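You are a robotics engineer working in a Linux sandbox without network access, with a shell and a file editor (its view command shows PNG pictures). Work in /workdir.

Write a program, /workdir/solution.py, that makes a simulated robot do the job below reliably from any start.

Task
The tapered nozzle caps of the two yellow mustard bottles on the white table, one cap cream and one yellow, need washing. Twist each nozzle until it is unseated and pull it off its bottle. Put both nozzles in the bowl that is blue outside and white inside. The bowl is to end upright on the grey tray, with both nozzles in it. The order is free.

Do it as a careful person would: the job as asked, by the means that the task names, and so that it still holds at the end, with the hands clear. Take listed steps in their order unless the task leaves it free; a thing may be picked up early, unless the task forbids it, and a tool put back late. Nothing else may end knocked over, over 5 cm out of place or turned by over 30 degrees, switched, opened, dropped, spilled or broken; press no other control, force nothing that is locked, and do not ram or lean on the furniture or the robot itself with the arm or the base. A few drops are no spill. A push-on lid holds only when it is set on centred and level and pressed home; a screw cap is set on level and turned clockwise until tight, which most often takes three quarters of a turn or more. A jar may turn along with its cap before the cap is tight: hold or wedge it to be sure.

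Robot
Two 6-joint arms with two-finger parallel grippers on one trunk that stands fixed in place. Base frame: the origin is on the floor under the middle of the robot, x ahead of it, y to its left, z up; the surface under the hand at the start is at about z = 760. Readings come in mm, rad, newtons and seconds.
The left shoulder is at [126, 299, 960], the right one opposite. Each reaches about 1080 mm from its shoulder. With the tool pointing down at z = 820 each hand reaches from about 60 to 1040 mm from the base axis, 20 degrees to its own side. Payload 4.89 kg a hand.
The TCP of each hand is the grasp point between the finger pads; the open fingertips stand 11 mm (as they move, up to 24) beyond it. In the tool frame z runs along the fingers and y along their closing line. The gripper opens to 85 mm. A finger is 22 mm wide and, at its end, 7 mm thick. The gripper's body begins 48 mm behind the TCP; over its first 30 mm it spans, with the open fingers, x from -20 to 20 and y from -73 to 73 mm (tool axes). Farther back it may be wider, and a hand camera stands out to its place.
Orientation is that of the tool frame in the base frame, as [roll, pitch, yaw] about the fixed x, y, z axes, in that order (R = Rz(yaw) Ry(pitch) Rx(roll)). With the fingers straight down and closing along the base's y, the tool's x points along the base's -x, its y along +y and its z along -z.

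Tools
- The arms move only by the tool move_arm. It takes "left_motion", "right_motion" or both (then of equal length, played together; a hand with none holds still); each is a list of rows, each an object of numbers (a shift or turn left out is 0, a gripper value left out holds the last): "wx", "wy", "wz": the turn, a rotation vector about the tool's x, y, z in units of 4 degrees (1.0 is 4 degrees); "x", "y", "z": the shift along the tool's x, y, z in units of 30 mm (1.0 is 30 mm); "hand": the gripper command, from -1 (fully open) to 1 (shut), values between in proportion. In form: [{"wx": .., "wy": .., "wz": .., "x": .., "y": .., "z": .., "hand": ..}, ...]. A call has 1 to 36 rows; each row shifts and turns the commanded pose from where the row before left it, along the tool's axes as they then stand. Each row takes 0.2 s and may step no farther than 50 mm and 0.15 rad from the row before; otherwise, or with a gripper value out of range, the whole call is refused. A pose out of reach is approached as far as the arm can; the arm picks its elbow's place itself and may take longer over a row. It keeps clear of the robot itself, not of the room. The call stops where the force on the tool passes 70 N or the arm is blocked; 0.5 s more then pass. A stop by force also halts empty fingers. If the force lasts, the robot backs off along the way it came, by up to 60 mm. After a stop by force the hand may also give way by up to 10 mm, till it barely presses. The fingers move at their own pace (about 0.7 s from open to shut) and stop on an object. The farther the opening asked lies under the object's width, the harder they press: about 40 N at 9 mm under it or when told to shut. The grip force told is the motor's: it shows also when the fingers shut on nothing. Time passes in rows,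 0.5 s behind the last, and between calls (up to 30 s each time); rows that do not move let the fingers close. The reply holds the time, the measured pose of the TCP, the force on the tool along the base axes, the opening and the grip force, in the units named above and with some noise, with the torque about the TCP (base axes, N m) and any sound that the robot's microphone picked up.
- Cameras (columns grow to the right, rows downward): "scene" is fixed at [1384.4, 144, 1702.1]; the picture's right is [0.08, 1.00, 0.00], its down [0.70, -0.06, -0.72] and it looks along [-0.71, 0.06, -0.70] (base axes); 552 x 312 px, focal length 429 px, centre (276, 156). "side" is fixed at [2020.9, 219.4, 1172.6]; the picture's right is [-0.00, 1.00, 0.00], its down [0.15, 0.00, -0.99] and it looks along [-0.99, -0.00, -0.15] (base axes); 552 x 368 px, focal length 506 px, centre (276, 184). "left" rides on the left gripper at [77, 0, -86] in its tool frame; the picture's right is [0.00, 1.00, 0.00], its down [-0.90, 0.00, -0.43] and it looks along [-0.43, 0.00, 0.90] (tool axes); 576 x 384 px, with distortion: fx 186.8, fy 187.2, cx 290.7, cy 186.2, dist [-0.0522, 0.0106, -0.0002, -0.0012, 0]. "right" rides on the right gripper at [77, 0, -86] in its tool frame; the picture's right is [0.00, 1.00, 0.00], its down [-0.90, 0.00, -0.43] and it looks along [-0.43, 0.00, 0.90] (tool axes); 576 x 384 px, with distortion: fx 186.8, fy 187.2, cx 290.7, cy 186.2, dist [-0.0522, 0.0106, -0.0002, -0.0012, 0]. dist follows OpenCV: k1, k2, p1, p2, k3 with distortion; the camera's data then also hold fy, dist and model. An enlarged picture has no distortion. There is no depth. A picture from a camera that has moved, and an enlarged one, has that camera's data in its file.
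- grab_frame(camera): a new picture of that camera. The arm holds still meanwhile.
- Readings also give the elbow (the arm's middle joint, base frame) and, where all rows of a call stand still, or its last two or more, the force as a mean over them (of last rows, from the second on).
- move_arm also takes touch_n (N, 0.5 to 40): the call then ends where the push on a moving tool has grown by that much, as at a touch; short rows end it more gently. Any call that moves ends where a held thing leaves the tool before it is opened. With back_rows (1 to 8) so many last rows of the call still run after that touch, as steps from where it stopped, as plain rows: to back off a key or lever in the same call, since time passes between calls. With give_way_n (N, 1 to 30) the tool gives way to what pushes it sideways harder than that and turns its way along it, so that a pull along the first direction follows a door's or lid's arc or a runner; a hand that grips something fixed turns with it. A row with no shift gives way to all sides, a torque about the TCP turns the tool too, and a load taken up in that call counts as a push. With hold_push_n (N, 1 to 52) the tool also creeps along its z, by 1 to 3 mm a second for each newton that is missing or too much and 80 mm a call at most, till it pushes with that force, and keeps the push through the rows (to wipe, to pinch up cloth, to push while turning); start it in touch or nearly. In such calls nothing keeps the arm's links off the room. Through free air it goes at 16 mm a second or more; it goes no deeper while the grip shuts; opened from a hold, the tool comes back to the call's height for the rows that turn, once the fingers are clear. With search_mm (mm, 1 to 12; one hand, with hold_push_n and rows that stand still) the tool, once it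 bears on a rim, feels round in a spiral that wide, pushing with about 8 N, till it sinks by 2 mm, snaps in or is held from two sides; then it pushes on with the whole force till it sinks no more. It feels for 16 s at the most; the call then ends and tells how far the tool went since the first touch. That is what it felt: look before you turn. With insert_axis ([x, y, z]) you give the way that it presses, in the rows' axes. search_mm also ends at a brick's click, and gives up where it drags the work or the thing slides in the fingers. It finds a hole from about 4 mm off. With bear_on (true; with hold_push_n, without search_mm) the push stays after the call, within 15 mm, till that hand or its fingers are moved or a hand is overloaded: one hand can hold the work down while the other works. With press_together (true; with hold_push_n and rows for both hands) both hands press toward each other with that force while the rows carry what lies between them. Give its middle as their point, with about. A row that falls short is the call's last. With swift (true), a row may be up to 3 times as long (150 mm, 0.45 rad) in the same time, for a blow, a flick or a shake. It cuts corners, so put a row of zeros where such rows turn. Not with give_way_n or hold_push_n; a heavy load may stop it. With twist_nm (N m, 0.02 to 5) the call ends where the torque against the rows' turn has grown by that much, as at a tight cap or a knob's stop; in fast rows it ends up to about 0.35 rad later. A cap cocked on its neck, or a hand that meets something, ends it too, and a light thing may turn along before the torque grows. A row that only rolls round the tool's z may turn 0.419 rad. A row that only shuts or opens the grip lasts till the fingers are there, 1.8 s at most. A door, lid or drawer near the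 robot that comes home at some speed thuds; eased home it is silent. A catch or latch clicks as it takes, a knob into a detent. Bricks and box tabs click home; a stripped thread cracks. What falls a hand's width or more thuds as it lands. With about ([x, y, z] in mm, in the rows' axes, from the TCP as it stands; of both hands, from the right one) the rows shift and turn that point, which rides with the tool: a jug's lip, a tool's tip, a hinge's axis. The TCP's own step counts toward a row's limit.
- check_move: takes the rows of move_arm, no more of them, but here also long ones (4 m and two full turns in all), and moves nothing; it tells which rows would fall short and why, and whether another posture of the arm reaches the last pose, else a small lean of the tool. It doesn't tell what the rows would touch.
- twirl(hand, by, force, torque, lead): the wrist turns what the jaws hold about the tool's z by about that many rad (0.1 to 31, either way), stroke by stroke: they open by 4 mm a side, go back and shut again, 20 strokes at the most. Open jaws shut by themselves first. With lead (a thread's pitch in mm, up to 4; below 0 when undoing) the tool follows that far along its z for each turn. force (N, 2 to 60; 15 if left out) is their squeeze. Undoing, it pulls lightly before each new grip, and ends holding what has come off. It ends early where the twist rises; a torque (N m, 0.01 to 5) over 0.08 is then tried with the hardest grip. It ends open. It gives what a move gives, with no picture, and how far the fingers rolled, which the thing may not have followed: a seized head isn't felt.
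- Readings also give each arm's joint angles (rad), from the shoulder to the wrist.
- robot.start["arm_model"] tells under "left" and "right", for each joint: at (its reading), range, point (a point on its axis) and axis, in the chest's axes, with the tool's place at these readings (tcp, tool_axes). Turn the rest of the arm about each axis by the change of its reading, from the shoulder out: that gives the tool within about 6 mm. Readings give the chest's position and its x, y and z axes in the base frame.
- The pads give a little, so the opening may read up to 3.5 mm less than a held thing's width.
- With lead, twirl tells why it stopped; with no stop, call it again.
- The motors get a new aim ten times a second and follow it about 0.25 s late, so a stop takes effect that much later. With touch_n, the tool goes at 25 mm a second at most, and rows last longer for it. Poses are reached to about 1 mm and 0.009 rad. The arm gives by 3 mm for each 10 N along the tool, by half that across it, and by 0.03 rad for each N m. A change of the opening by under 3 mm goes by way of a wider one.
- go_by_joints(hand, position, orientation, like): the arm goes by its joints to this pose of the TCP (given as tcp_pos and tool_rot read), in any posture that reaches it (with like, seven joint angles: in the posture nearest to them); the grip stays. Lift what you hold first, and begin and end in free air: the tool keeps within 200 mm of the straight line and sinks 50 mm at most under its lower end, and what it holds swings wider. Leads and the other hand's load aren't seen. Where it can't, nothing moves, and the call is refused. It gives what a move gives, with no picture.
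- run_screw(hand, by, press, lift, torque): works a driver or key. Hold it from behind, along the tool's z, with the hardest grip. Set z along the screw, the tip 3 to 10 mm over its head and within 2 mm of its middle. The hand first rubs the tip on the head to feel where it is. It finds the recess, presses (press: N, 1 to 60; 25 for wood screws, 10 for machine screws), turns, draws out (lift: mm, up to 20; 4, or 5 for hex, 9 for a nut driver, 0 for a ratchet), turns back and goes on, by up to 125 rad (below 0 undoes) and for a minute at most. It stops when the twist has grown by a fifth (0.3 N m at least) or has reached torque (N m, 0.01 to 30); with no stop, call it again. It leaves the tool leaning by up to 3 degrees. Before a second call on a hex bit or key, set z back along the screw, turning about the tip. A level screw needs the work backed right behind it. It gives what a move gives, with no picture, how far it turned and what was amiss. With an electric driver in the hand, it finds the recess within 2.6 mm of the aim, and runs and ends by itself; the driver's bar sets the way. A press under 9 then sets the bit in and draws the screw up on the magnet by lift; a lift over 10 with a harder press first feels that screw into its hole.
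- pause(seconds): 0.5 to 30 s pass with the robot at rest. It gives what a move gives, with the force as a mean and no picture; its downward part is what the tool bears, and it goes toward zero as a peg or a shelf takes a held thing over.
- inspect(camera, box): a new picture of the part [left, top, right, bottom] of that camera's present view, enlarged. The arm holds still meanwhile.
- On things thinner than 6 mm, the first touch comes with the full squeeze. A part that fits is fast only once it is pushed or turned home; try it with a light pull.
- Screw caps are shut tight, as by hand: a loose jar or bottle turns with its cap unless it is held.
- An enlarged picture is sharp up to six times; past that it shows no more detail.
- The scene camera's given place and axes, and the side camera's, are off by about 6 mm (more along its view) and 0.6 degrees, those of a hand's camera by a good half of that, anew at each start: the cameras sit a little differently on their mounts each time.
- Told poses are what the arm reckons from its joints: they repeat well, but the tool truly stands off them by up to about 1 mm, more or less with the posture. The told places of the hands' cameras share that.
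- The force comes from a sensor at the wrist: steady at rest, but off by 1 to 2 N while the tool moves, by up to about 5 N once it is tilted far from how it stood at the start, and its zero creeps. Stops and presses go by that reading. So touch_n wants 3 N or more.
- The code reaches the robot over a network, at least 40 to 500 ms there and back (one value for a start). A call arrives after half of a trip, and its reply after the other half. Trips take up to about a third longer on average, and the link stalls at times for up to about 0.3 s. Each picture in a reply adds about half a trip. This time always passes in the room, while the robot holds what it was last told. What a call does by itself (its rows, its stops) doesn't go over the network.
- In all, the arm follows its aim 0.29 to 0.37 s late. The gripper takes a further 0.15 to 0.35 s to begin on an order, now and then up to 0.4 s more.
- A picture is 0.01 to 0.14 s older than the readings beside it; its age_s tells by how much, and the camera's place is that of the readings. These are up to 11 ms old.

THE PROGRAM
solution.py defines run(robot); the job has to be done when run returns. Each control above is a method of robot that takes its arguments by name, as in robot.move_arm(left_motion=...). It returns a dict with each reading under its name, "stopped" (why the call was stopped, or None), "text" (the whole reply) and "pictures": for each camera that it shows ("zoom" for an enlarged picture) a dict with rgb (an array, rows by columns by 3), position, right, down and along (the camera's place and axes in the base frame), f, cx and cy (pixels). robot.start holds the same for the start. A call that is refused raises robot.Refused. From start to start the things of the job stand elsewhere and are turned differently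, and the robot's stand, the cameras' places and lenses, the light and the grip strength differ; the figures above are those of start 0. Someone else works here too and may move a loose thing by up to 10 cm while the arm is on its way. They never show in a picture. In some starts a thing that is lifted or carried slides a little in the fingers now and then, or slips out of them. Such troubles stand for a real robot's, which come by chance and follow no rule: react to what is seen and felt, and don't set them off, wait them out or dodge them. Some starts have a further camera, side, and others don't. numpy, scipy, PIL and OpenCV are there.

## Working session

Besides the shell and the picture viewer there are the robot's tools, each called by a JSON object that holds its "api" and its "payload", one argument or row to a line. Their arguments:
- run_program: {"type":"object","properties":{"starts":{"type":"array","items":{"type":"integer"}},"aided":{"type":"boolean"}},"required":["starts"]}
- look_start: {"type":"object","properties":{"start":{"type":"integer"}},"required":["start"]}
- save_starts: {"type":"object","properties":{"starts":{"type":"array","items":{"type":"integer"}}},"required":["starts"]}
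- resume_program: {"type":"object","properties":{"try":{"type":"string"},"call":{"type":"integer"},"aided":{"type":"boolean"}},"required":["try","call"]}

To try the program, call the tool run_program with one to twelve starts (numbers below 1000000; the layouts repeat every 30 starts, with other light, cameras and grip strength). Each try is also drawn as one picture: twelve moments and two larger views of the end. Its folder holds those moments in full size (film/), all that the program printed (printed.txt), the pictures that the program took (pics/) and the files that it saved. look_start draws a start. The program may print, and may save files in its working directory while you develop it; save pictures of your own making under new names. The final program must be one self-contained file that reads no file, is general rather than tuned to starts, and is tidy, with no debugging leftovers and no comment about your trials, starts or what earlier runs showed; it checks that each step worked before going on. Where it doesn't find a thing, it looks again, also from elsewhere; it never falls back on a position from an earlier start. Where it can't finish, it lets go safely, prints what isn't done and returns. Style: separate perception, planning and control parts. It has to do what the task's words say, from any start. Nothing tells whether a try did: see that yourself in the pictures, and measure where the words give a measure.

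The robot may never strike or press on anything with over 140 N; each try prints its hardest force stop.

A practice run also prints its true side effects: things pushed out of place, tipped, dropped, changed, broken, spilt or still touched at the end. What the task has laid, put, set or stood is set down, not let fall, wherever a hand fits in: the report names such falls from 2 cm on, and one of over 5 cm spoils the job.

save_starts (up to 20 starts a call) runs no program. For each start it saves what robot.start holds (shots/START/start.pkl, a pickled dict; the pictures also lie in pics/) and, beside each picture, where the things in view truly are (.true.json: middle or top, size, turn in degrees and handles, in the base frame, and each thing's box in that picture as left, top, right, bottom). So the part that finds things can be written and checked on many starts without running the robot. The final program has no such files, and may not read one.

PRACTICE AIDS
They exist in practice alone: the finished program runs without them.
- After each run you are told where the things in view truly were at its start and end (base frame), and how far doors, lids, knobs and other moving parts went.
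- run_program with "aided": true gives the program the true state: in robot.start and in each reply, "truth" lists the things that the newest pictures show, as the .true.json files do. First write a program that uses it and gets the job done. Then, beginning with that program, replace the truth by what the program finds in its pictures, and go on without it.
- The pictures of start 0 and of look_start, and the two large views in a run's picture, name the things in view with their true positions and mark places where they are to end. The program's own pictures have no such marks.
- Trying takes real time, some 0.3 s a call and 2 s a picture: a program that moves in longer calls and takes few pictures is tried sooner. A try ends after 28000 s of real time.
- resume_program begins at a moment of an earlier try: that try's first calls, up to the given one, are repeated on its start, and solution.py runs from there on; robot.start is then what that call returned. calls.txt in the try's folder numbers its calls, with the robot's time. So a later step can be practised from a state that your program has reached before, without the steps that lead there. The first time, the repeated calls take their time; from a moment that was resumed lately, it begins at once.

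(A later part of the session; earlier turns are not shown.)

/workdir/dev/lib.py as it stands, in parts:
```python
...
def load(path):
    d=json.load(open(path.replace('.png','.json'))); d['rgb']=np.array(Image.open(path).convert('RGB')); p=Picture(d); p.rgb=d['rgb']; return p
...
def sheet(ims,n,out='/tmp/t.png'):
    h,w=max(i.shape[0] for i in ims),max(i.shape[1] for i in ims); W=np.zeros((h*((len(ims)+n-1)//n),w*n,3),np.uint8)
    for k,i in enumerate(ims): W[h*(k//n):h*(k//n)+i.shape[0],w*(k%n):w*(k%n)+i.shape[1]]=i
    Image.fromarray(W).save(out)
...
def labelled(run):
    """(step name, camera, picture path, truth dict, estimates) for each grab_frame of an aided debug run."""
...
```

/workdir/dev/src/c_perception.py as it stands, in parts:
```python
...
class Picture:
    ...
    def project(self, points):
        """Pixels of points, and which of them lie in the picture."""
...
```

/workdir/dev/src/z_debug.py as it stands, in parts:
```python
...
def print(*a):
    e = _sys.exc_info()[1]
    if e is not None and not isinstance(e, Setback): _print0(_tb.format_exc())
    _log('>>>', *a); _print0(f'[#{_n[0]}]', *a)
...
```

{"api": "run_program", "payload": {
  "starts": [15,16,17,18,19,20,21,23,24,25,27,28],
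  "aided": true
}}

```text
start 15: the program ran to its end; ended at 431 s after 259 calls; force stops 0; side effects: none; picture: runs/012_start15/film.png
truly, at the start (base frame, mm): honey mustard bottle middle [457.0, 349.0, 840.0], turned -86.0 degrees; nozzle cap middle [457.0, 349.0, 929.0], turned -86.0 degrees; bowl top [450.0, 80.0, 768.0], turned 91.0 degrees; mustard bottle middle [862.0, 134.0, 843.0], turned 90.0 degrees; nozzle cap middle [862.0, 134.0, 932.0], turned 90.0 degrees; cereal bowl middle [450.0, 80.0, 794.0], turned 91.0 degrees; object tray middle [550.0, -372.0, 771.0], turned 0.0 degrees
truly, at the end (base frame, mm): honey mustard bottle middle [454.0, 353.0, 840.0], turned -89.0 degrees; nozzle cap middle [570.0, -381.0, 789.0], turned -36.0 degrees; bowl top [557.0, -378.0, 772.0], turned 88.0 degrees; mustard bottle middle [860.0, 132.0, 843.0], turned 89.0 degrees; nozzle cap middle [525.0, -371.0, 791.0], turned 93.0 degrees; cereal bowl middle [557.0, -378.0, 798.0], turned 88.0 degrees; object tray middle [550.0, -372.0, 771.0], turned 0.0 degrees; kitchen scale tare button middle [634.0, -677.0, 779.0], slid to -0.0 (shut 0.0, open 2.0); kitchen scale middle [720.0, -622.0, 769.0], turned -90.0 degrees
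truly, parts that move: kitchen scale tare button slides from 0 (shut) to 2 (open) mm: -0 at the start, -0 to -0 on the way, -0 at the end; scale power button slides from 0 (shut) to 2 (open) mm: -0 at the start, -0 to -0 on the way, -0 at the end
[#15] Setback in move_bowl: the bowl is no longer where it was seen
[#91] Setback in uncap: the right hand was stopped: FAULT cap
[#183] Setback in uncap: the bottle slid in the fingers
[#258] Done: both caps lie in the bowl, and the bowl stands on the tray.

start 16: the program ran to its end; ended at 389 s after 217 calls; force stops 0; side effects: none; picture: runs/012_start16/film.png
truly, at the start (base frame, mm): honey mustard bottle middle [491.0, 360.0, 840.0], turned -143.0 degrees; nozzle cap middle [491.0, 360.0, 929.0], turned -143.0 degrees; bowl top [497.0, 139.0, 768.0], turned -63.0 degrees; mustard bottle middle [862.0, 296.0, 843.0], turned 90.0 degrees; nozzle cap middle [862.0, 296.0, 932.0], turned 90.0 degrees; cereal bowl middle [497.0, 139.0, 794.0], turned -63.0 degrees; object tray middle [550.0, -210.0, 771.0], turned 0.0 degrees
truly, at the end (base frame, mm): honey mustard bottle middle [492.0, 353.0, 840.0], turned -143.0 degrees; nozzle cap middle [534.0, -213.0, 792.0], turned -46.0 degrees; bowl top [551.0, -210.0, 772.0], turned -64.0 degrees; mustard bottle middle [861.0, 296.0, 843.0], turned 92.0 degrees; nozzle cap middle [569.0, -207.0, 793.0], turned 174.0 degrees; cereal bowl middle [551.0, -210.0, 798.0], turned -64.0 degrees; object tray middle [550.0, -210.0, 771.0], turned 0.0 degrees; kitchen scale tare button middle [634.0, -515.0, 779.0], slid to -0.0 (shut 0.0, open 2.0); kitchen scale middle [720.0, -460.0, 769.0], turned -90.0 degrees
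truly, parts that move: kitchen scale tare button slides from 0 (shut) to 2 (open) mm: -0 at the start, -0 to -0 on the way, -0 at the end; scale power button slides from 0 (shut) to 2 (open) mm: -0 at the start, -0 to -0 on the way, -0 at the end
[#77] Setback in uncap: the right hand was stopped: FAULT cap
[#216] Done: both caps lie in the bowl, and the bowl stands on the tray.

start 17: the program ran to its end; ended at 344 s after 225 calls; force stops 0; side effects: none; picture: runs/012_start17/film.png
truly, at the start (base frame, mm): honey mustard bottle middle [506.0, 651.0, 840.0], turned 147.0 degrees; nozzle cap middle [506.0, 651.0, 929.0], turned 147.0 degrees; bowl top [480.0, 77.0, 768.0], turned -81.0 degrees; mustard bottle middle [912.0, 302.0, 843.0], turned 90.0 degrees; nozzle cap middle [912.0, 302.0, 932.0], turned 90.0 degrees; cereal bowl middle [480.0, 77.0, 794.0], turned -81.0 degrees; object tray middle [600.0, -204.0, 771.0], turned 0.0 degrees
truly, at the end (base frame, mm): honey mustard bottle middle [503.0, 652.0, 840.0], turned 144.0 degrees; nozzle cap middle [619.0, -200.0, 795.0], turned -143.0 degrees; bowl top [598.0, -205.0, 772.0], turned -85.0 degrees; mustard bottle middle [907.0, 302.0, 843.0], turned 91.0 degrees; nozzle cap middle [582.0, -207.0, 789.0], turned 101.0 degrees; cereal bowl middle [598.0, -205.0, 798.0], turned -85.0 degrees; object tray middle [600.0, -204.0, 771.0], turned 0.0 degrees; kitchen scale tare button middle [684.0, -509.0, 779.0], slid to -0.0 (shut 0.0, open 2.0)
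truly, parts that move: kitchen scale tare button slides from 0 (shut) to 2 (open) mm: -0 at the start, -0 to -0 on the way, -0 at the end; scale power button slides from 0 (shut) to 2 (open) mm: -0 at the start, -0 to -0 on the way, -0 at the end
[#77] Setback in uncap: the right hand was stopped: FAULT cap
[#224] Done: both caps lie in the bowl, and the bowl stands on the tray.

start 18: the program ran to its end; ended at 479 s after 372 calls; force stops 0; side effects: none; picture: runs/012_start18/film.png
truly, at the start (base frame, mm): honey mustard bottle middle [484.0, 524.0, 840.0], turned -80.0 degrees; nozzle cap middle [484.0, 524.0, 929.0], turned -80.0 degrees; bowl top [467.0, 76.0, 768.0], turned -82.0 degrees; mustard bottle middle [862.0, 291.0, 843.0], turned 90.0 degrees; nozzle cap middle [862.0, 291.0, 932.0], turned 90.0 degrees; cereal bowl middle [467.0, 76.0, 794.0], turned -82.0 degrees; object tray middle [550.0, -215.0, 771.0], turned 0.0 degrees
truly, at the end (base frame, mm): honey mustard bottle middle [494.0, 522.0, 840.0], turned -76.0 degrees; nozzle cap middle [559.0, -69.0, 785.0], turned 158.0 degrees; bowl top [553.0, -220.0, 772.0], turned -76.0 degrees; mustard bottle middle [862.0, 291.0, 843.0], turned 89.0 degrees; nozzle cap middle [545.0, -217.0, 785.0], turned 88.0 degrees; cereal bowl middle [553.0, -220.0, 798.0], turned -76.0 degrees; object tray middle [550.0, -215.0, 771.0], turned 0.0 degrees; kitchen scale tare button middle [634.0, -520.0, 779.0], slid to -0.0 (shut 0.0, open 2.0); kitchen scale middle [720.0, -465.0, 769.0], turned -90.0 degrees
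truly, parts that move: kitchen scale tare button slides from 0 (shut) to 2 (open) mm: -0 at the start, -0 to -0 on the way, -0 at the end; scale power button slides from 0 (shut) to 2 (open) mm: -0 at the start, -0 to -0 on the way, -0 at the end
[#76] Setback in uncap: the right hand was stopped: FAULT cap
[#194] Setback in uncap: the right hand was stopped: stopped in row 15 (right hand): the held thing left the tool; the commanded pose is now the measured one
[#220] Setback in fetch_cap: a dropped cap cannot be reached
[#235] Setback in fetch_cap: a dropped cap cannot be reached
[#287] Setback in fetch_cap: a dropped cap cannot be reached
[#302] Setback in fetch_cap: a dropped cap cannot be reached
[#317] Setback in fetch_cap: a dropped cap cannot be reached
[#332] Setback in fetch_cap: a dropped cap cannot be reached
[#347] Setback in fetch_cap: a dropped cap cannot be reached
[#362] Setback in fetch_cap: a dropped cap cannot be reached
[#371] Not done: a cap that was taken off is not in the bowl

start 19: the program ran to its end; ended at 347 s after 232 calls; force stops 0; side effects: none; picture: runs/012_start19/film.png
truly, at the start (base frame, mm): honey mustard bottle middle [530.0, 712.0, 840.0], turned 33.0 degrees; nozzle cap middle [530.0, 712.0, 929.0], turned 33.0 degrees; bowl top [487.0, 215.0, 768.0], turned -63.0 degrees; mustard bottle middle [912.0, 340.0, 843.0], turned 90.0 degrees; nozzle cap middle [912.0, 340.0, 932.0], turned 90.0 degrees; cereal bowl middle [487.0, 215.0, 794.0], turned -63.0 degrees; object tray middle [600.0, -166.0, 771.0], turned 0.0 degrees
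truly, at the end (base frame, mm): honey mustard bottle middle [526.0, 711.0, 840.0], turned 34.0 degrees; nozzle cap middle [601.0, -163.0, 789.0], turned 109.0 degrees; bowl top [593.0, -164.0, 772.0], turned -60.0 degrees; mustard bottle middle [907.0, 339.0, 843.0], turned 90.0 degrees; nozzle cap middle [565.0, -170.0, 796.0], turned 139.0 degrees; cereal bowl middle [593.0, -164.0, 798.0], turned -60.0 degrees; object tray middle [600.0, -166.0, 771.0], turned 0.0 degrees; kitchen scale tare button middle [684.0, -471.0, 779.0], slid to -0.0 (shut 0.0, open 2.0)
truly, parts that move: kitchen scale tare button slides from 0 (shut) to 2 (open) mm: -0 at the start, -0 to -0 on the way, -0 at the end; scale power button slides from 0 (shut) to 2 (open) mm: -0 at the start, -0 to -0 on the way, -0 at the end
[#78] Setback in uncap: the right hand was stopped: FAULT cap
[#231] Done: both caps lie in the bowl, and the bowl stands on the tray.

start 20: the program ran to its end; ended at 424 s after 223 calls; force stops 0; side effects: none; picture: runs/012_start20/film.png
truly, at the start (base frame, mm): honey mustard bottle middle [495.0, 569.0, 840.0], turned -106.0 degrees; nozzle cap middle [495.0, 569.0, 929.0], turned -106.0 degrees; bowl top [589.0, 206.0, 768.0], turned 74.0 degrees; mustard bottle middle [912.0, 229.0, 843.0], turned 90.0 degrees; nozzle cap middle [912.0, 229.0, 932.0], turned 90.0 degrees; cereal bowl middle [589.0, 206.0, 794.0], turned 74.0 degrees; object tray middle [600.0, -277.0, 771.0], turned 0.0 degrees
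truly, at the end (base frame, mm): honey mustard bottle middle [495.0, 572.0, 840.0], turned -105.0 degrees; nozzle cap middle [627.0, -278.0, 796.0], turned -36.0 degrees; bowl top [601.0, -279.0, 772.0], turned 69.0 degrees; mustard bottle middle [904.0, 224.0, 843.0], turned 91.0 degrees; nozzle cap middle [580.0, -282.0, 785.0], turned 91.0 degrees; cereal bowl middle [601.0, -279.0, 798.0], turned 69.0 degrees; object tray middle [600.0, -277.0, 771.0], turned 0.0 degrees; kitchen scale tare button middle [684.0, -582.0, 779.0], slid to -0.0 (shut 0.0, open 2.0)
truly, parts that move: kitchen scale tare button slides from 0 (shut) to 2 (open) mm: -0 at the start, -0 to -0 on the way, -0 at the end; scale power button slides from 0 (shut) to 2 (open) mm: -0 at the start, -0 to -0 on the way, -0 at the end
[#79] Setback in uncap: the right hand was stopped: FAULT cap
[#222] Done: both caps lie in the bowl, and the bowl stands on the tray.

start 21: the program ran to its end; ended at 329 s after 218 calls; force stops 0; side effects: none; picture: runs/012_start21/film.png
truly, at the start (base frame, mm): honey mustard bottle middle [483.0, 478.0, 840.0], turned 47.0 degrees; nozzle cap middle [483.0, 478.0, 929.0], turned 47.0 degrees; bowl top [451.0, 189.0, 768.0], turned 64.0 degrees; mustard bottle middle [815.0, 196.0, 843.0], turned 90.0 degrees; nozzle cap middle [815.0, 196.0, 932.0], turned 90.0 degrees; cereal bowl middle [451.0, 189.0, 794.0], turned 64.0 degrees; object tray middle [504.0, -310.0, 771.0], turned 0.0 degrees; marker board middle [808.0, 189.0, 761.0], turned -2.0 degrees
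truly, at the end (base frame, mm): honey mustard bottle middle [481.0, 477.0, 840.0], turned 48.0 degrees; nozzle cap middle [518.0, -313.0, 789.0], turned 113.0 degrees; bowl top [502.0, -312.0, 772.0], turned 69.0 degrees; mustard bottle middle [813.0, 196.0, 843.0], turned 89.0 degrees; nozzle cap middle [482.0, -310.0, 793.0], turned -178.0 degrees; cereal bowl middle [502.0, -312.0, 798.0], turned 69.0 degrees; object tray middle [504.0, -310.0, 771.0], turned 0.0 degrees; kitchen scale tare button middle [588.0, -615.0, 779.0], slid to -0.0 (shut 0.0, open 2.0); kitchen scale middle [674.0, -560.0, 769.0], turned -90.0 degrees
truly, parts that move: scale power button slides from 0 (shut) to 2 (open) mm: -0 at the start, -0 to -0 on the way, -0 at the end; kitchen scale tare button slides from 0 (shut) to 2 (open) mm: -0 at the start, -0 to -0 on the way, -0 at the end
[#79] Setback in uncap: the right hand was stopped: FAULT cap
[#217] Done: both caps lie in the bowl, and the bowl stands on the tray.

start 23: the program ran to its end; ended at 502 s after 259 calls; force stops 0; side effects: none; picture: runs/012_start23/film.png
truly, at the start (base frame, mm): honey mustard bottle middle [553.0, 543.0, 840.0], turned -48.0 degrees; nozzle cap middle [553.0, 543.0, 929.0], turned -48.0 degrees; bowl top [469.0, 251.0, 768.0], turned 120.0 degrees; mustard bottle middle [912.0, 392.0, 843.0], turned 90.0 degrees; nozzle cap middle [912.0, 392.0, 932.0], turned 90.0 degrees; cereal bowl middle [469.0, 251.0, 794.0], turned 120.0 degrees; object tray middle [600.0, -113.0, 771.0], turned 0.0 degrees
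truly, at the end (base frame, mm): honey mustard bottle middle [551.0, 547.0, 840.0], turned -48.0 degrees; nozzle cap middle [614.0, -108.0, 791.0], turned 26.0 degrees; bowl top [599.0, -112.0, 772.0], turned 123.0 degrees; mustard bottle middle [912.0, 388.0, 843.0], turned 89.0 degrees; nozzle cap middle [580.0, -119.0, 793.0], turned 38.0 degrees; cereal bowl middle [599.0, -112.0, 798.0], turned 123.0 degrees; object tray middle [600.0, -113.0, 771.0], turned 0.0 degrees; kitchen scale tare button middle [684.0, -418.0, 779.0], slid to -0.0 (shut 0.0, open 2.0)
truly, parts that move: kitchen scale tare button slides from 0 (shut) to 2 (open) mm: -0 at the start, -0 to -0 on the way, -0 at the end; scale power button slides from 0 (shut) to 2 (open) mm: -0 at the start, -0 to -0 on the way, -0 at the end
[#84] Setback in uncap: the right hand was stopped: FAULT cap
[#177] Setback in uncap: the bottle slid in the fingers
[#258] Done: both caps lie in the bowl, and the bowl stands on the tray.

start 24: the program ran to its end; ended at 559 s after 374 calls; force stops 0; side effects: mustard bottle/cap was dropped, not set down; picture: runs/012_start24/film.png
truly, at the start (base frame, mm): honey mustard bottle middle [558.0, 323.0, 840.0], turned 29.0 degrees; nozzle cap middle [558.0, 323.0, 929.0], turned 29.0 degrees; bowl top [497.0, 8.0, 768.0], turned -100.0 degrees; mustard bottle middle [912.0, 271.0, 843.0], turned 90.0 degrees; nozzle cap middle [912.0, 271.0, 932.0], turned 90.0 degrees; cereal bowl middle [497.0, 8.0, 794.0], turned -100.0 degrees; object tray middle [600.0, -235.0, 771.0], turned 0.0 degrees
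truly, at the end (base frame, mm): honey mustard bottle middle [559.0, 325.0, 840.0], turned 27.0 degrees; nozzle cap middle [585.0, -235.0, 789.0], turned 99.0 degrees; bowl top [600.0, -234.0, 772.0], turned -102.0 degrees; mustard bottle middle [913.0, 271.0, 843.0], turned 91.0 degrees; nozzle cap middle [743.0, -260.0, 777.0], turned -45.0 degrees; cereal bowl middle [600.0, -234.0, 798.0], turned -102.0 degrees; object tray middle [599.0, -235.0, 771.0], turned 0.0 degrees; kitchen scale tare button middle [684.0, -540.0, 779.0], slid to -0.0 (shut 0.0, open 2.0)
truly, parts that move: kitchen scale tare button slides from 0 (shut) to 2 (open) mm: -0 at the start, -0 to -0 on the way, -0 at the end; scale power button slides from 0 (shut) to 2 (open) mm: -0 at the start, -0 to -0 on the way, -0 at the end
[#139] Setback in uncap: the right hand was stopped: FAULT cap
[#169] Setback in fetch_cap: something is in the way of a dropped cap
[#188] Setback in fetch_cap: something is in the way of a dropped cap
[#208] Setback in fetch_cap: something is in the way of a dropped cap
[#264] Setback in fetch_cap: something is in the way of a dropped cap
[#283] Setback in fetch_cap: something is in the way of a dropped cap
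[#304] Setback in fetch_cap: something is in the way of a dropped cap
[#323] Setback in fetch_cap: something is in the way of a dropped cap
[#342] Setback in fetch_cap: something is in the way of a dropped cap
[#362] Setback in fetch_cap: something is in the way of a dropped cap
[#373] Not done: a cap that was taken off is not in the bowl

start 25: the program ran to its end; ended at 339 s after 219 calls; force stops 0; side effects: none; picture: runs/012_start25/film.png
truly, at the start (base frame, mm): honey mustard bottle middle [539.0, 320.0, 840.0], turned -9.0 degrees; nozzle cap middle [539.0, 320.0, 929.0], turned -9.0 degrees; bowl top [548.0, 61.0, 768.0], turned 176.0 degrees; mustard bottle middle [912.0, 162.0, 843.0], turned 90.0 degrees; nozzle cap middle [912.0, 162.0, 932.0], turned 90.0 degrees; cereal bowl middle [548.0, 61.0, 794.0], turned 176.0 degrees; object tray middle [600.0, -343.0, 771.0], turned 0.0 degrees
truly, at the end (base frame, mm): honey mustard bottle middle [531.0, 321.0, 840.0], turned -8.0 degrees; nozzle cap middle [618.0, -356.0, 789.0], turned 43.0 degrees; bowl top [603.0, -354.0, 772.0], turned 171.0 degrees; mustard bottle middle [908.0, 158.0, 843.0], turned 91.0 degrees; nozzle cap middle [582.0, -352.0, 793.0], turned 148.0 degrees; cereal bowl middle [603.0, -354.0, 798.0], turned 171.0 degrees; object tray middle [600.0, -343.0, 771.0], turned 0.0 degrees; scale power button middle [658.0, -593.0, 770.0], slid to -0.0 (shut 0.0, open 2.0); kitchen scale tare button middle [684.0, -648.0, 779.0], slid to -0.0 (shut 0.0, open 2.0)
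truly, parts that move: scale power button slides from 0 (shut) to 2 (open) mm: -0 at the start, -0 to -0 on the way, -0 at the end; kitchen scale tare button slides from 0 (shut) to 2 (open) mm: -0 at the start, -0 to -0 on the way, -0 at the end
[#80] Setback in uncap: the right hand was stopped: FAULT cap
[#207] Setback in uncap: the left hand was stopped: the hand fell short
[#208] Setback in let_go: the left hand was stopped: the hand fell short
[#218] Done: both caps lie in the bowl, and the bowl stands on the tray.

start 27: the program ran to its end; ended at 503 s after 375 calls; force stops 0; side effects: mustard honey/cap was dropped, not set down; picture: runs/012_start27/film.png
truly, at the start (base frame, mm): honey mustard bottle middle [494.0, 697.0, 840.0], turned -168.0 degrees; nozzle cap middle [494.0, 697.0, 929.0], turned -168.0 degrees; bowl top [495.0, 308.0, 768.0], turned -64.0 degrees; mustard bottle middle [912.0, 376.0, 843.0], turned 90.0 degrees; nozzle cap middle [912.0, 376.0, 932.0], turned 90.0 degrees; cereal bowl middle [495.0, 308.0, 794.0], turned -64.0 degrees; object tray middle [543.0, -128.0, 771.0], turned -3.0 degrees
truly, at the end (base frame, mm): honey mustard bottle middle [491.0, 696.0, 840.0], turned -169.0 degrees; nozzle cap middle [632.0, -85.0, 777.0], turned 8.0 degrees; bowl top [545.0, -132.0, 772.0], turned -68.0 degrees; mustard bottle middle [910.0, 378.0, 843.0], turned 91.0 degrees; nozzle cap middle [530.0, -136.0, 791.0], turned 177.0 degrees; cereal bowl middle [545.0, -132.0, 798.0], turned -68.0 degrees; object tray middle [543.0, -128.0, 771.0], turned -3.0 degrees; kitchen scale tare button middle [684.0, -435.0, 779.0], slid to -0.0 (shut 0.0, open 2.0)
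truly, parts that move: kitchen scale tare button slides from 0 (shut) to 2 (open) mm: -0 at the start, -0 to -0 on the way, -0 at the end; scale power button slides from 0 (shut) to 2 (open) mm: -0 at the start, -0 to -0 on the way, -0 at the end
[#154] Setback in uncap: the right hand was stopped: FAULT cap
[#183] Setback in fetch_cap: a dropped cap cannot be reached
[#201] Setback in fetch_cap: a dropped cap cannot be reached
[#219] Setback in fetch_cap: a dropped cap cannot be reached
[#274] Setback in fetch_cap: a dropped cap cannot be reached
[#293] Setback in fetch_cap: a dropped cap cannot be reached
[#311] Setback in fetch_cap: a dropped cap cannot be reached
[#329] Setback in fetch_cap: a dropped cap cannot be reached
[#347] Setback in fetch_cap: a dropped cap cannot be reached
[#365] Setback in fetch_cap: a dropped cap cannot be reached
[#374] Not done: a cap that was taken off is not in the bowl

start 28: the program ran to its end; ended at 356 s after 241 calls; force stops 0; side effects: none; picture: runs/012_start28/film.png
truly, at the start (base frame, mm): honey mustard bottle middle [495.0, 546.0, 840.0], turned 88.0 degrees; nozzle cap middle [495.0, 546.0, 929.0], turned 88.0 degrees; bowl top [486.0, 227.0, 768.0], turned 127.0 degrees; mustard bottle middle [912.0, 233.0, 843.0], turned 90.0 degrees; nozzle cap middle [912.0, 233.0, 932.0], turned 90.0 degrees; cereal bowl middle [486.0, 227.0, 794.0], turned 127.0 degrees; object tray middle [600.0, -272.0, 771.0], turned 0.0 degrees
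truly, at the end (base frame, mm): honey mustard bottle middle [493.0, 546.0, 840.0], turned 88.0 degrees; nozzle cap middle [619.0, -279.0, 793.0], turned 136.0 degrees; bowl top [599.0, -274.0, 772.0], turned 124.0 degrees; mustard bottle middle [907.0, 228.0, 843.0], turned 91.0 degrees; nozzle cap middle [585.0, -270.0, 789.0], turned 95.0 degrees; cereal bowl middle [599.0, -274.0, 798.0], turned 124.0 degrees; object tray middle [600.0, -272.0, 771.0], turned 0.0 degrees; kitchen scale tare button middle [684.0, -577.0, 779.0], slid to -0.0 (shut 0.0, open 2.0)
truly, parts that move: kitchen scale tare button slides from 0 (shut) to 2 (open) mm: -0 at the start, -0 to -0 on the way, -0 at the end; scale power button slides from 0 (shut) to 2 (open) mm: -0 at the start, -0 to -0 on the way, -0 at the end
[#15] Setback in move_bowl: the bowl is no longer where it was seen
[#94] Setback in uncap: the right hand was stopped: FAULT cap
[#240] Done: both caps lie in the bowl, and the bowl stands on the tray.
```

```bash
cd /workdir; awk '/^#18[5-9] /,/^#236/' runs/012_start18/log.txt | cut -c1-250 | head -110
```

```text
#185 262.2 unscrew<uncap move_arm R 1 -0.17647058823529416 [590.6, 242.5, 938.2] F [-0.5, 0.2, 0.4] T [-0.04, -0.07, -0.01] w 50.4 0.0 
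      truth ('honey ', [590, 242, 843], -80, 1)
#186 265.5 unscrew<uncap move_arm R 13  [591.3, 242.8, 938.3] F [-0.3, 0.4, -0.6] T [-0.06, -0.06, -0.01] w 50.4 0.2 
#187 267.5 unscrew<uncap move_arm R 1 1.0 [591.3, 242.9, 938.5] F [-1.3, -0.2, 0.9] T [-0.04, -0.07, -0.01] w 36.8 48.9 
#188 272.8 unscrew<uncap move_arm R 23  [591.0, 242.5, 940.1] F [-0.9, -0.7, -0.1] T [-0.1, -0.02, 0.0] w 36.8 49.3 
      truth ('honey ', [591, 242, 843], -80, 1) ('nozzle', [592, 243, 937], 59, 1)
#189 273.8 cap_comes_off<unscrew pause {'seconds': 0.5} [-0.79, -1.04, 0.07] [-0.64, 2.9, -4.56]
      truth ('honey ', [590, 242, 843], -80, 1)
#190 275.9 cap_comes_off<unscrew move_arm R 7  [591.0, 242.5, 950.4] F [-0.7, 0.0, -0.4] T [-0.01, -0.11, -0.02] w 36.8 48.9 
      truth ('nozzle', [592, 243, 948], 59, 1)
#191 276.9 cap_comes_off<unscrew pause {'seconds': 0.5} [-0.66, -0.02, -0.55] [-1.35, 1.72, -4.79]
      truth ('nozzle', [592, 243, 947], 59, 1)
#192 278.6 cap_comes_off<unscrew move_arm R 5  [591.3, 242.9, 969.9] F [-0.8, 0.3, -0.5] T [-0.04, -0.12, -0.01] w 36.8 48.9 
      truth ('nozzle', [592, 244, 967], 59, 1)
      est bottle 0 [590.6 242.6] 97.8 False
#194 282.2 travel<put_cap_in_bowl move_arm R 19  [630.1, -91.0, 923.9] F [-0.6, -0.9, -0.3] T [0.09, -0.11, 0.0] w 0.0 39.8 STOP stopped in row 15 (right hand): the held thing left the tool heard: thud
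      truth ('honey ', [590, 241, 844], -80, 1) ('nozzle', [559, -69, 785], 158, 57)
>>> Setback in uncap: the right hand was stopped: stopped in row 15 (right hand): the held thing left the tool; the commanded pose is now the measured one
#195 283.9 let_go move_arm R 5  [630.1, -90.2, 996.5] F [-0.4, 0.1, -0.5] T [-0.02, -0.07, -0.02] w 0.0 40.2 
      truth ('honey ', [591, 242, 843], -80, 1)
#196 285.0 let_go move_arm L 36  [590.1, 248.8, 860.1] F [-1.1, 1.4, -3.9] T [-0.15, -0.06, 0.12] w 54.4 48.8 STOP stopped in row 2 (left hand): TOUCH
#197 286.4 let_go move_arm L 1 -1.0 [590.0, 248.8, 860.1] F [-1.3, 1.9, -0.3] T [-0.24, -0.06, 0.11] w 84.8 0.0 
      truth ('honey ', [585, 242, 841], -80, 4)
#198 288.9 release_bottle<let_go move_arm L 9  [580.0, 308.4, 995.4] F [-1.5, 1.8, -0.7] T [-0.25, -0.1, 0.13] w 84.8 0.1 
#200 290.8 travel<look_at_bottle move_arm L 6  [585.2, 278.3, 1064.9] F [-1.3, 0.5, -0.6] T [-0.1, -0.18, 0.07] w 84.8 0.1 
#201  look_at_bottle<review_bottle grab_frame {'camera': 'left'}
      est bottle 0 [584.6 238.7] -82.7 False
#203 295.4 travel<park move_arm L 16  [491.8, 549.6, 1129.9] F [0.3, 0.0, 0.2] T [0.04, 0.04, 0.01] w 84.8 0.1 
#205 298.1 travel<look_at_tray move_arm R 6  [544.7, -215.4, 1114.0] F [-0.1, -0.2, -0.2] T [0.01, -0.01, 0.01] w 0.0 40.5 
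#206  look_at_tray<review_bowl grab_frame {'camera': 'right'}
      find_tray (array([ 550., -215.]), 0)
      est tray [ 550. -215.] 0
      est bowl [ 554.5 -215.   768. ]
#208 299.7 travel<look_at_bowl move_arm R 2  [530.0, -217.7, 1062.7] F [-0.4, -0.4, 0.0] T [0.05, -0.05, 0.02] w 0.0 40.1 
#209  look_at_bowl<review_bowl grab_frame {'camera': 'right'}
      est bowl [ 553. -215.  768.]
      caps [array([-2.5,  1.7,  0. ])] True
#211 302.0 travel<around move_arm R 3  [556.5, -115.6, 1086.0] F [-1.0, 0.0, -0.2] T [0.0, -0.13, -0.02] w 0.0 40.4 
#212  around<find_stray_cap grab_frame {'camera': 'right'}
#214 305.7 travel<measure_cap move_arm R 14  [556.3, -50.2, 995.8] F [-0.7, -0.2, 0.3] T [0.02, -0.13, -0.02] w 0.0 39.9 
#215 307.4 travel<measure_cap move_arm R 1  [555.8, -48.8, 993.6] F [-0.5, -0.4, -0.2] T [0.05, -0.09, -0.02] w 0.0 39.9 
#216  measure_cap<find_stray_cap grab_frame {'camera': 'right'}
#218 313.2 travel<measure_cap move_arm R 25  [556.5, -67.1, 993.7] F [0.1, 0.1, 0.0] T [-0.03, 0.02, 0.0] w 0.0 40.1 
#219  measure_cap<find_stray_cap grab_frame {'camera': 'right'}
      est cap (array([550.6, -62.8, 773.5]), array([-8.4,  0.7, -5.3]))
#220 315.9 fetch_cap move_arm R 1 -0.2705882352941176 [556.4, -67.1, 993.6] F [0.1, 0.0, 0.0] T [-0.02, 0.01, 0.0] w 54.4 0.1 
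>>> Setback in fetch_cap: a dropped cap cannot be reached
#222 318.6 travel<look_at_tray move_arm R 10  [544.2, -213.7, 1113.2] F [-0.7, 0.0, 0.1] T [-0.01, -0.08, -0.01] w 54.4 0.1 
#223  look_at_tray<review_bowl grab_frame {'camera': 'right'}
      find_tray (array([ 550., -215.]), 0)
      est tray [ 550. -215.] 0
      est bowl [ 554.5 -215.   768. ]
#225 320.3 travel<look_at_bowl move_arm R 2  [528.4, -217.2, 1062.1] F [-0.8, 0.4, 0.5] T [-0.06, -0.07, 0.0] w 54.4 0.0 
#226  look_at_bowl<review_bowl grab_frame {'camera': 'right'}
      est bowl [ 553.  -216.5  768. ]
      caps [array([-2.7,  3.2,  0. ])] True
#228 321.9 travel<around move_arm R 4  [494.2, -91.7, 1085.2] F [-0.8, -0.5, 0.1] T [0.06, -0.11, 0.0] w 54.4 0.0 
#229  around<find_stray_cap grab_frame {'camera': 'right'}
#231 325.4 travel<measure_cap move_arm R 13  [556.0, -48.5, 993.5] F [-0.8, -1.0, 0.5] T [0.1, -0.13, -0.02] w 54.4 0.1 
#232  measure_cap<find_stray_cap grab_frame {'camera': 'right'}
#234 331.3 travel<measure_cap move_arm R 25  [556.3, -67.1, 993.5] F [0.0, -0.3, 0.5] T [0.04, 0.0, 0.0] w 54.4 0.1 
#235  measure_cap<find_stray_cap grab_frame {'camera': 'right'}
      est cap (array([551. , -63.2, 773.5]), array([-8.5,  0.3, -5.3]))
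>>> Setback in fetch_cap: a dropped cap cannot be reached
#237 334.8 travel<look_at_tray move_arm R 10  [543.9, -214.3, 1113.4] F [-0.6, -0.3, -0.2] T [0.04, -0.08, -0.01] w 54.4 0.1 
#238  look_at_tray<review_bowl grab_frame {'camera': 'right'}
      find_tray (array([ 550., -215.]), 0)
      est tray [ 550. -215.] 0
      est bowl [ 554.5 -216.5  768. ]
#240 336.4 travel<look_at_bowl move_arm R 2  [528.9, -219.2, 1062.2] F [-1.1, -0.7, 0.2] T [0.09, -0.14, 0.01] w 54.4 0.1 
#241  look_at_bowl<review_bowl grab_frame {'camera': 'right'}
      est bowl [ 553.  -216.5  768. ]
      caps [array([-2.7,  3.6,  0. ])] True
#243 339.2 travel<park move_arm R 10  [490.7, -549.5, 1130.4] F [-0.4, 0.3, 0.3] T [-0.05, -0.05, -0.01] w 54.4 0.1 
#244  glance_at_bottles<take_bottle grab_frame {'camera': 'scene'}
#246 343.9 travel<look_at_bottle move_arm L 16  [581.1, 275.1, 1065.2] F [-0.7, 0.9, 0.1] T [-0.13, -0.07, 0.04] w 84.8 0.1 
#247  look_at_bottle<take_bottle grab_frame {'camera': 'left'}
      est bottle 0 [585.9 236.8] -89.8 False
#249 346.6 travel<take_bottle move_arm L 6  [587.1, 306.6, 991.9] F [-1.7, 1.7, -0.3] T [-0.22, -0.09, 0.22] w 84.8 0.0 
#251  confirm_bottle<take_bottle grab_frame {'camera': 'left'}
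#252 348.7 take_bottle<uncap move_arm L 6  [587.3, 306.1, 891.8] F [-0.9, 1.8, 0.4] T [-0.12, -0.03, 0.14] w 84.8 0.0 
#253  confirm_bottle<take_bottle grab_frame {'camera': 'left'}
      est bottle 0 [585.8 240.5] -86.8 False
#254 352.4 take_bottle<uncap move_arm L 14  [586.8, 250.0, 856.7] F [-1.1, 2.1, 0.3] T [-0.17, -0.05, 0.15] w 84.8 0.1 
#255  confirm_bottle<take_bottle grab_frame {'camera': 'left'}
#256 353.7 take_bottle<uncap pause {'seconds': 0.5} [-0.52, -0.73, 0.07] [-1.55, 2.12, 0.29]
#257 355.9 take_bottle<uncap move_arm L 1 1.0 [586.5, 250.5, 857.0] F [-2.6, 1.5, 3.5] T [-0.14, -0.15, 0.19] w 54.8 48.7 
      truth ('honey ', [588, 241, 841], -82, 4)
#259 357.2 carry_bottle<uncap move_arm L 3  [586.5, 250.9, 868.9] F [-1.2, 1.7, -4.7] T [-0.18, -0.05, 0.17] w 54.4 48.2 
      truth ('honey ', [588, 241, 853], -82, 4)
      est bottle 0 [585.8 240.5] -86.8 False
#260 359.0 carry_bottle<uncap move_arm L 6  [543.1, 371.6, 868.7] F [-1.6, 1.5, -4.2] T [-0.13, -0.08, 0.19] w 54.4 48.3 
      truth ('honey ', [545, 361, 853], -79, 4)
      est bottle 0 [542.8 361.1] -84.1 False
#261 360.9 carry_bottle<uncap move_arm L 6  [500.3, 491.7, 868.9] F [-1.2, 1.0, -4.5] T [-0.14, -0.02, 0.14] w 54.4 47.6 
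      truth ('honey ', [503, 481, 853], -77, 4)
      est bottle 0 [499.9 481.8] -81.3 False
#262 361.9 carry_bottle<uncap move_arm L 2  [486.2, 532.0, 868.7] F [-1.4, 1.6, -4.4] T [-0.14, -0.07, 0.15] w 54.4 47.8 
      truth ('honey ', [489, 522, 853], -76, 4)
      est bottle 0 [485.6 522. ] -80.4 False
#263 364.1 carry_bottle<uncap move_arm L 12  [485.9, 532.0, 857.0] F [-1.3, 1.7, -4.1] T [-0.11, -0.03, 0.14] w 54.4 48.0 STOP stopped in row 8 (left hand): TOUCH
      truth ('honey ', [489, 522, 841], -76, 4)
#264 365.6 release_bottle<uncap move_arm L 1 -1.0 [485.9, 532.0, 857.1] F [-1.2, 1.2, -0.1] T [-0.16, -0.06, 0.13] w 85.2 0.0 
      truth ('honey ', [494, 522, 840], -76, 0)
#265 368.0 release_bottle<uncap move_arm L 9  [476.1, 591.1, 992.5] F [-1.7, 2.0, -0.6] T [-0.26, -0.09, 0.17] w 85.2 0.1 
#267 369.9 travel<look_at_bottle move_arm L 6  [481.8, 559.1, 1065.0] F [-0.2, 1.3, -0.4] T [-0.19, -0.02, 0.0] w 85.2 0.2 
#268 370.7 travel<look_at_bottle move_arm L 1  [479.6, 558.6, 1065.5] F [-0.8, 0.8, 0.0] T [-0.1, -0.09, 0.02] w 85.2 0.0 
#269  look_at_bottle<review_bottle grab_frame {'camera': 'left'}
      est bottle 0 [495.6 519.3] 104.4 False
#271 374.0 travel<look_at_tray move_arm R 10  [543.6, -214.1, 1114.4] F [-0.1, -0.1, 0.2] T [0.01, -0.03, 0.0] w 54.4 0.1 
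```

```bash
cd /workdir; awk '/^#139 /,/^#190/' runs/012_start24/log.txt | grep -E "est cap|fetch_cap|truth|>>>" | cut -c1-250 | head -40; echo; awk '/^#154 /,/^#202/' runs/012_start27/log.txt | grep -E "est cap|truth|>>>" | cut -c1-250 | head -20; echo;  awk '/^#200 /,/^#219/' runs/012_start25/log.txt | cut -c1-330
```

```text
      truth ('nozzle', [741, -257, 777], -46, 123)
>>> Setback in uncap: the right hand was stopped: FAULT cap
      truth ('nozzle', [744, -259, 777], -45, 123)
      truth ('mustar', [710, 121, 843], 89, 0)
      est cap (array([ 744.7, -259.1,  780.5]), array([-5.3, -6.6, -5.3]))
#166 257.3 fetch_cap move_arm R 1 -0.2705882352941176 [747.6, -261.9, 993.7] F [0.0, -0.1, 0.2] T [0.0, 0.01, -0.01] w 54.4 0.1 
#168 262.5 travel<fetch_cap move_arm R 20  [783.6, -210.1, 848.6] F [1.9, 0.1, 0.5] T [-0.03, 0.17, -0.16] w 54.4 0.0 
#169 266.6 fetch_cap move_arm R 18  [760.5, -240.4, 803.8] F [1.9, 0.5, 0.3] T [-0.1, 0.21, -0.14] w 54.4 0.1 STOP stopped in row 18 (right hand): TOUCH
      truth ('nozzle', [743, -260, 777], -45, 123) ('object', [599, -235, 771], 0, 0)
>>> Setback in fetch_cap: something is in the way of a dropped cap
      est cap (array([ 743.9, -259.6,  780.5]), array([-5.4, -6.5, -5.3]))
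#187 288.5 travel<fetch_cap move_arm R 8  [783.7, -211.0, 850.5] F [1.9, -0.6, -0.6] T [-0.02, 0.24, -0.2] w 54.4 0.1 
#188 292.7 fetch_cap move_arm R 18  [759.3, -240.9, 804.8] F [1.9, 0.0, -0.2] T [-0.22, 0.28, -0.15] w 54.4 0.1 STOP stopped in row 18 (right hand): TOUCH
>>> Setback in fetch_cap: something is in the way of a dropped cap
      est cap (array([ 744.1, -259.7,  780.5]), array([-5.4, -6.6, -5.3]))
#207 320.2 travel<fetch_cap move_arm R 20  [784.2, -211.6, 850.2] F [1.9, -0.3, 0.1] T [-0.01, 0.18, -0.18] w 54.4 0.0 
#208 324.4 fetch_cap move_arm R 18  [758.9, -242.9, 804.5] F [1.7, -0.6, 2.0] T [-0.11, 0.2, -0.21] w 54.4 0.3 STOP stopped in row 18 (right hand): TOUCH
      truth ('cereal', [600, -234, 798], -101, 0)
>>> Setback in fetch_cap: something is in the way of a dropped cap
      truth ('mustar', [709, 121, 843], 88, 0)
      truth ('mustar', [708, 120, 854], 88, 0)
      truth ('mustar', [810, 196, 854], 90, 0)
      truth ('mustar', [912, 271, 854], 91, 0)
      truth ('mustar', [913, 271, 843], 91, 0)
      est cap (array([ 743.8, -259.9,  780.5]), array([-5.4, -6.5, -5.3]))
#263 396.6 travel<fetch_cap move_arm R 20  [783.4, -213.2, 850.6] F [1.5, -0.1, -0.8] T [-0.1, 0.22, -0.14] w 54.4 0.0 
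#264 400.9 fetch_cap move_arm R 18  [758.1, -243.1, 804.5] F [1.7, -0.2, -0.1] T [-0.09, 0.2, -0.16] w 54.4 0.0 STOP stopped in row 18 (right hand): TOUCH
>>> Setback in fetch_cap: something is in the way of a dropped cap
      est cap (array([ 743.8, -260. ,  780.5]), array([-5.4, -6.6, -5.3]))
#282 422.6 travel<fetch_cap move_arm R 8  [782.7, -212.7, 850.5] F [2.2, -0.1, -0.6] T [-0.09, 0.28, -0.2] w 54.4 0.0 
#283 426.8 fetch_cap move_arm R 18  [758.4, -243.5, 804.7] F [1.8, -0.6, 1.1] T [0.04, 0.17, -0.19] w 54.4 0.0 STOP stopped in row 18 (right hand): TOUCH
      truth ('cereal', [600, -234, 798], -102, 0)
>>> Setback in fetch_cap: something is in the way of a dropped cap
      est cap (array([ 743.6, -260.1,  780.5]), array([-5.3, -6.6, -5.3]))
#303 455.1 travel<fetch_cap move_arm R 20  [782.4, -213.0, 850.1] F [2.5, -0.2, 0.1] T [-0.03, 0.27, -0.22] w 54.4 0.0 
#304 459.3 fetch_cap move_arm R 18  [758.3, -243.0, 804.6] F [1.6, -0.6, 0.9] T [-0.11, 0.2, -0.19] w 54.4 0.7 STOP stopped in row 18 (right hand): TOUCH
>>> Setback in fetch_cap: something is in the way of a dropped cap
      est cap (array([ 743.8, -260.2,  780.5]), array([-5.3, -6.6, -5.3]))
#322 483.4 travel<fetch_cap move_arm R 20  [782.2, -212.4, 850.2] F [1.9, 0.2, 0.3] T [-0.07, 0.2, -0.14] w 54.4 0.0 
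#323 487.6 fetch_cap move_arm R 18  [757.9, -242.9, 804.4] F [1.3, 0.2, 1.6] T [-0.15, 0.18, -0.15] w 54.4 0.2 STOP stopped in row 18 (right hand): TOUCH

      truth ('nozzle', [632, -85, 777], 8, 123)
>>> Setback in uncap: the right hand was stopped: FAULT cap
      truth ('honey ', [593, 241, 840], -168, 0)
      truth ('honey ', [592, 241, 840], -168, 0)
      est cap (array([631.3, -84.5, 780.5]), array([-3.9,  7.5, -5.3]))
>>> Setback in fetch_cap: a dropped cap cannot be reached
      est cap (array([631.3, -84.4, 780.5]), array([-4. ,  7.5, -5.3]))
>>> Setback in fetch_cap: a dropped cap cannot be reached
      est cap (array([631.4, -84.4, 780.5]), array([-4. ,  7.5, -5.3]))
>>> Setback in fetch_cap: a dropped cap cannot be reached
      truth ('honey ', [592, 242, 852], -168, 0)
      truth ('honey ', [565, 366, 852], -168, 0)
      truth ('honey ', [537, 489, 852], -169, 0)
      truth ('honey ', [510, 614, 853], -169, 0)
      truth ('honey ', [491, 696, 852], -169, 0)
      truth ('honey ', [491, 696, 840], -169, 0)
      est cap (array([631.3, -84.5, 780.5]), array([-4. ,  7.5, -5.3]))
>>> Setback in fetch_cap: a dropped cap cannot be reached
      est cap (array([631.3, -84.7, 780.5]), array([-4. ,  7.5, -5.3]))
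>>> Setback in fetch_cap: a dropped cap cannot be reached

#200 315.9 travel<park move_arm R 10  [490.5, -549.9, 1129.3] F [-0.5, 0.9, 1.1] T [-0.09, -0.06, -0.01] w 47.7 0.0 
      truth ('honey ', [596, 239, 841], -11, 1)
#201  glance_at_bottles<uncap grab_frame {'camera': 'scene'}
      truth ('honey ', [596, 240, 841], -11, 1)
#203 318.0 carry_bottle<uncap move_arm L 3  [581.3, 242.4, 867.5] F [1.4, -1.0, -6.9] T [0.0, -0.14, 0.11] w 54.3 39.1 
      truth ('honey ', [596, 240, 852], -11, 1)
      est bottle 1 [599.1 239.7] -10.9 False
#204 319.8 carry_bottle<uncap move_arm L 5  [517.3, 323.2, 868.2] F [1.8, -1.0, -6.4] T [0.01, -0.04, 0.12] w 54.3 39.8 
      truth ('honey ', [532, 321, 853], -8, 1)
      est bottle 1 [535.2 322.4] -8.3 False
#205 322.2 carry_bottle<uncap move_arm L 12  [517.7, 323.7, 855.5] F [1.3, -0.4, -6.1] T [-0.04, -0.13, 0.04] w 54.3 39.9 STOP stopped in row 9 (left hand): TOUCH
      truth ('honey ', [533, 322, 841], -8, 1)
#206 323.7 release_bottle<uncap move_arm L 1 -1.0 [517.7, 323.7, 855.6] F [1.4, -0.6, -1.8] T [-0.03, -0.12, 0.08] w 85.1 0.2 
      truth ('honey ', [531, 321, 840], -8, 0)
#207 326.3 release_bottle<uncap move_arm L 10  [470.4, 318.6, 959.7] F [2.0, -0.7, -2.3] T [0.02, -0.13, 0.1] w 85.1 0.0 
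>>> Setback in uncap: the left hand was stopped: the hand fell short
#208 327.2 release_bottle<let_go move_arm L 10  [470.5, 318.5, 960.9] F [1.9, -1.1, -2.2] T [0.05, -0.13, 0.14] w 85.1 0.3 
>>> Setback in let_go: the left hand was stopped: the hand fell short
#210 330.4 travel<look_at_bottle move_arm L 7  [498.8, 320.3, 1064.6] F [1.0, 0.0, -0.6] T [-0.01, 0.1, 0.02] w 85.1 0.0 
#211  look_at_bottle<review_bottle grab_frame {'camera': 'left'}
      est bottle 1 [527.2 320.7] -7.9 False
#213 333.4 travel<look_at_tray move_arm R 7  [587.4, -344.4, 1113.2] F [-0.1, 0.3, 0.2] T [-0.03, -0.04, -0.01] w 47.7 0.1 
#214  look_at_tray<review_bowl grab_frame {'camera': 'right'}
      find_tray (array([ 593., -345.]), 0)
      est tray [ 593. -345.] 0
      est bowl [ 597.5 -355.5  768. ]
      caps [array([-20.9,   3.3,   0. ]), array([12.7,  0.9,  0. ])] True
#216 336.2 travel<park move_arm L 7  [491.0, 550.0, 1130.2] F [0.5, -0.7, -0.2] T [0.08, 0.07, -0.01] w 85.1 0.0 
#218 338.5 travel<park move_arm R 7  [490.5, -549.6, 1129.4] F [0.2, 0.4, 0.3] T [-0.03, 0.02, 0.0] w 47.7 0.1 
>>> Done: both caps lie in the bowl, and the bowl stands on the tray.
```

```bash
cd /workdir; export OMP_NUM_THREADS=1 OPENBLAS_NUM_THREADS=1; cat > /tmp/a.py <<'E'
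exec(open('/workdir/dev/lib.py').read())
ims=[]
for r,c in (('18',(559,-69,785)),('24',(743,-260,777)),('27',(632,-85,777))):
    L=[x for x in labelled('runs/012_start'+r) if x[0].startswith(('measure_cap','around'))]
    for x in L[-3:]:
        p=load(x[2]); (u,v),_=p.project(np.array(c,float)); u,v=int(u),int(v)
        im=np.pad(p.rgb,((60,60),(60,60),(0,0)))[v+10:v+110,u:u+120]
        ims.append(cv2.resize(im,None,fx=3,fy=3,interpolation=cv2.INTER_CUBIC))
sheet(ims,3)
E
python3 /tmp/a.py; cat shots/0/*scene*.true.json 2>/dev/null | python3 -c "
import json,sys
for x in json.load(sys.stdin): print(x)" | cut -c1-250 | head -30; ls shots/0
```

```text
pics
start.pklTraceback (most recent call last):
  File "<string>", line 3, in <module>
    for x in json.load(sys.stdin): print(x)
             ~~~~~~~~~^^^^^^^^^^^
    return loads(fp.read(),
        cls=cls, object_hook=object_hook,
        parse_float=parse_float, parse_int=parse_int,
        parse_constant=parse_constant, object_pairs_hook=object_pairs_hook, **kw)
    return _default_decoder.decode(s)
           ~~~~~~~~~~~~~~~~~~~~~~~^^^
    obj, end = self.raw_decode(s, idx=_w(s, 0).end())
               ~~~~~~~~~~~~~~~^^^^^^^^^^^^^^^^^^^^^^^
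    raise JSONDecodeError("Expecting value", s, err.value) from None
json.decoder.JSONDecodeError: Expecting value: line 1 column 1 (char 0)
```

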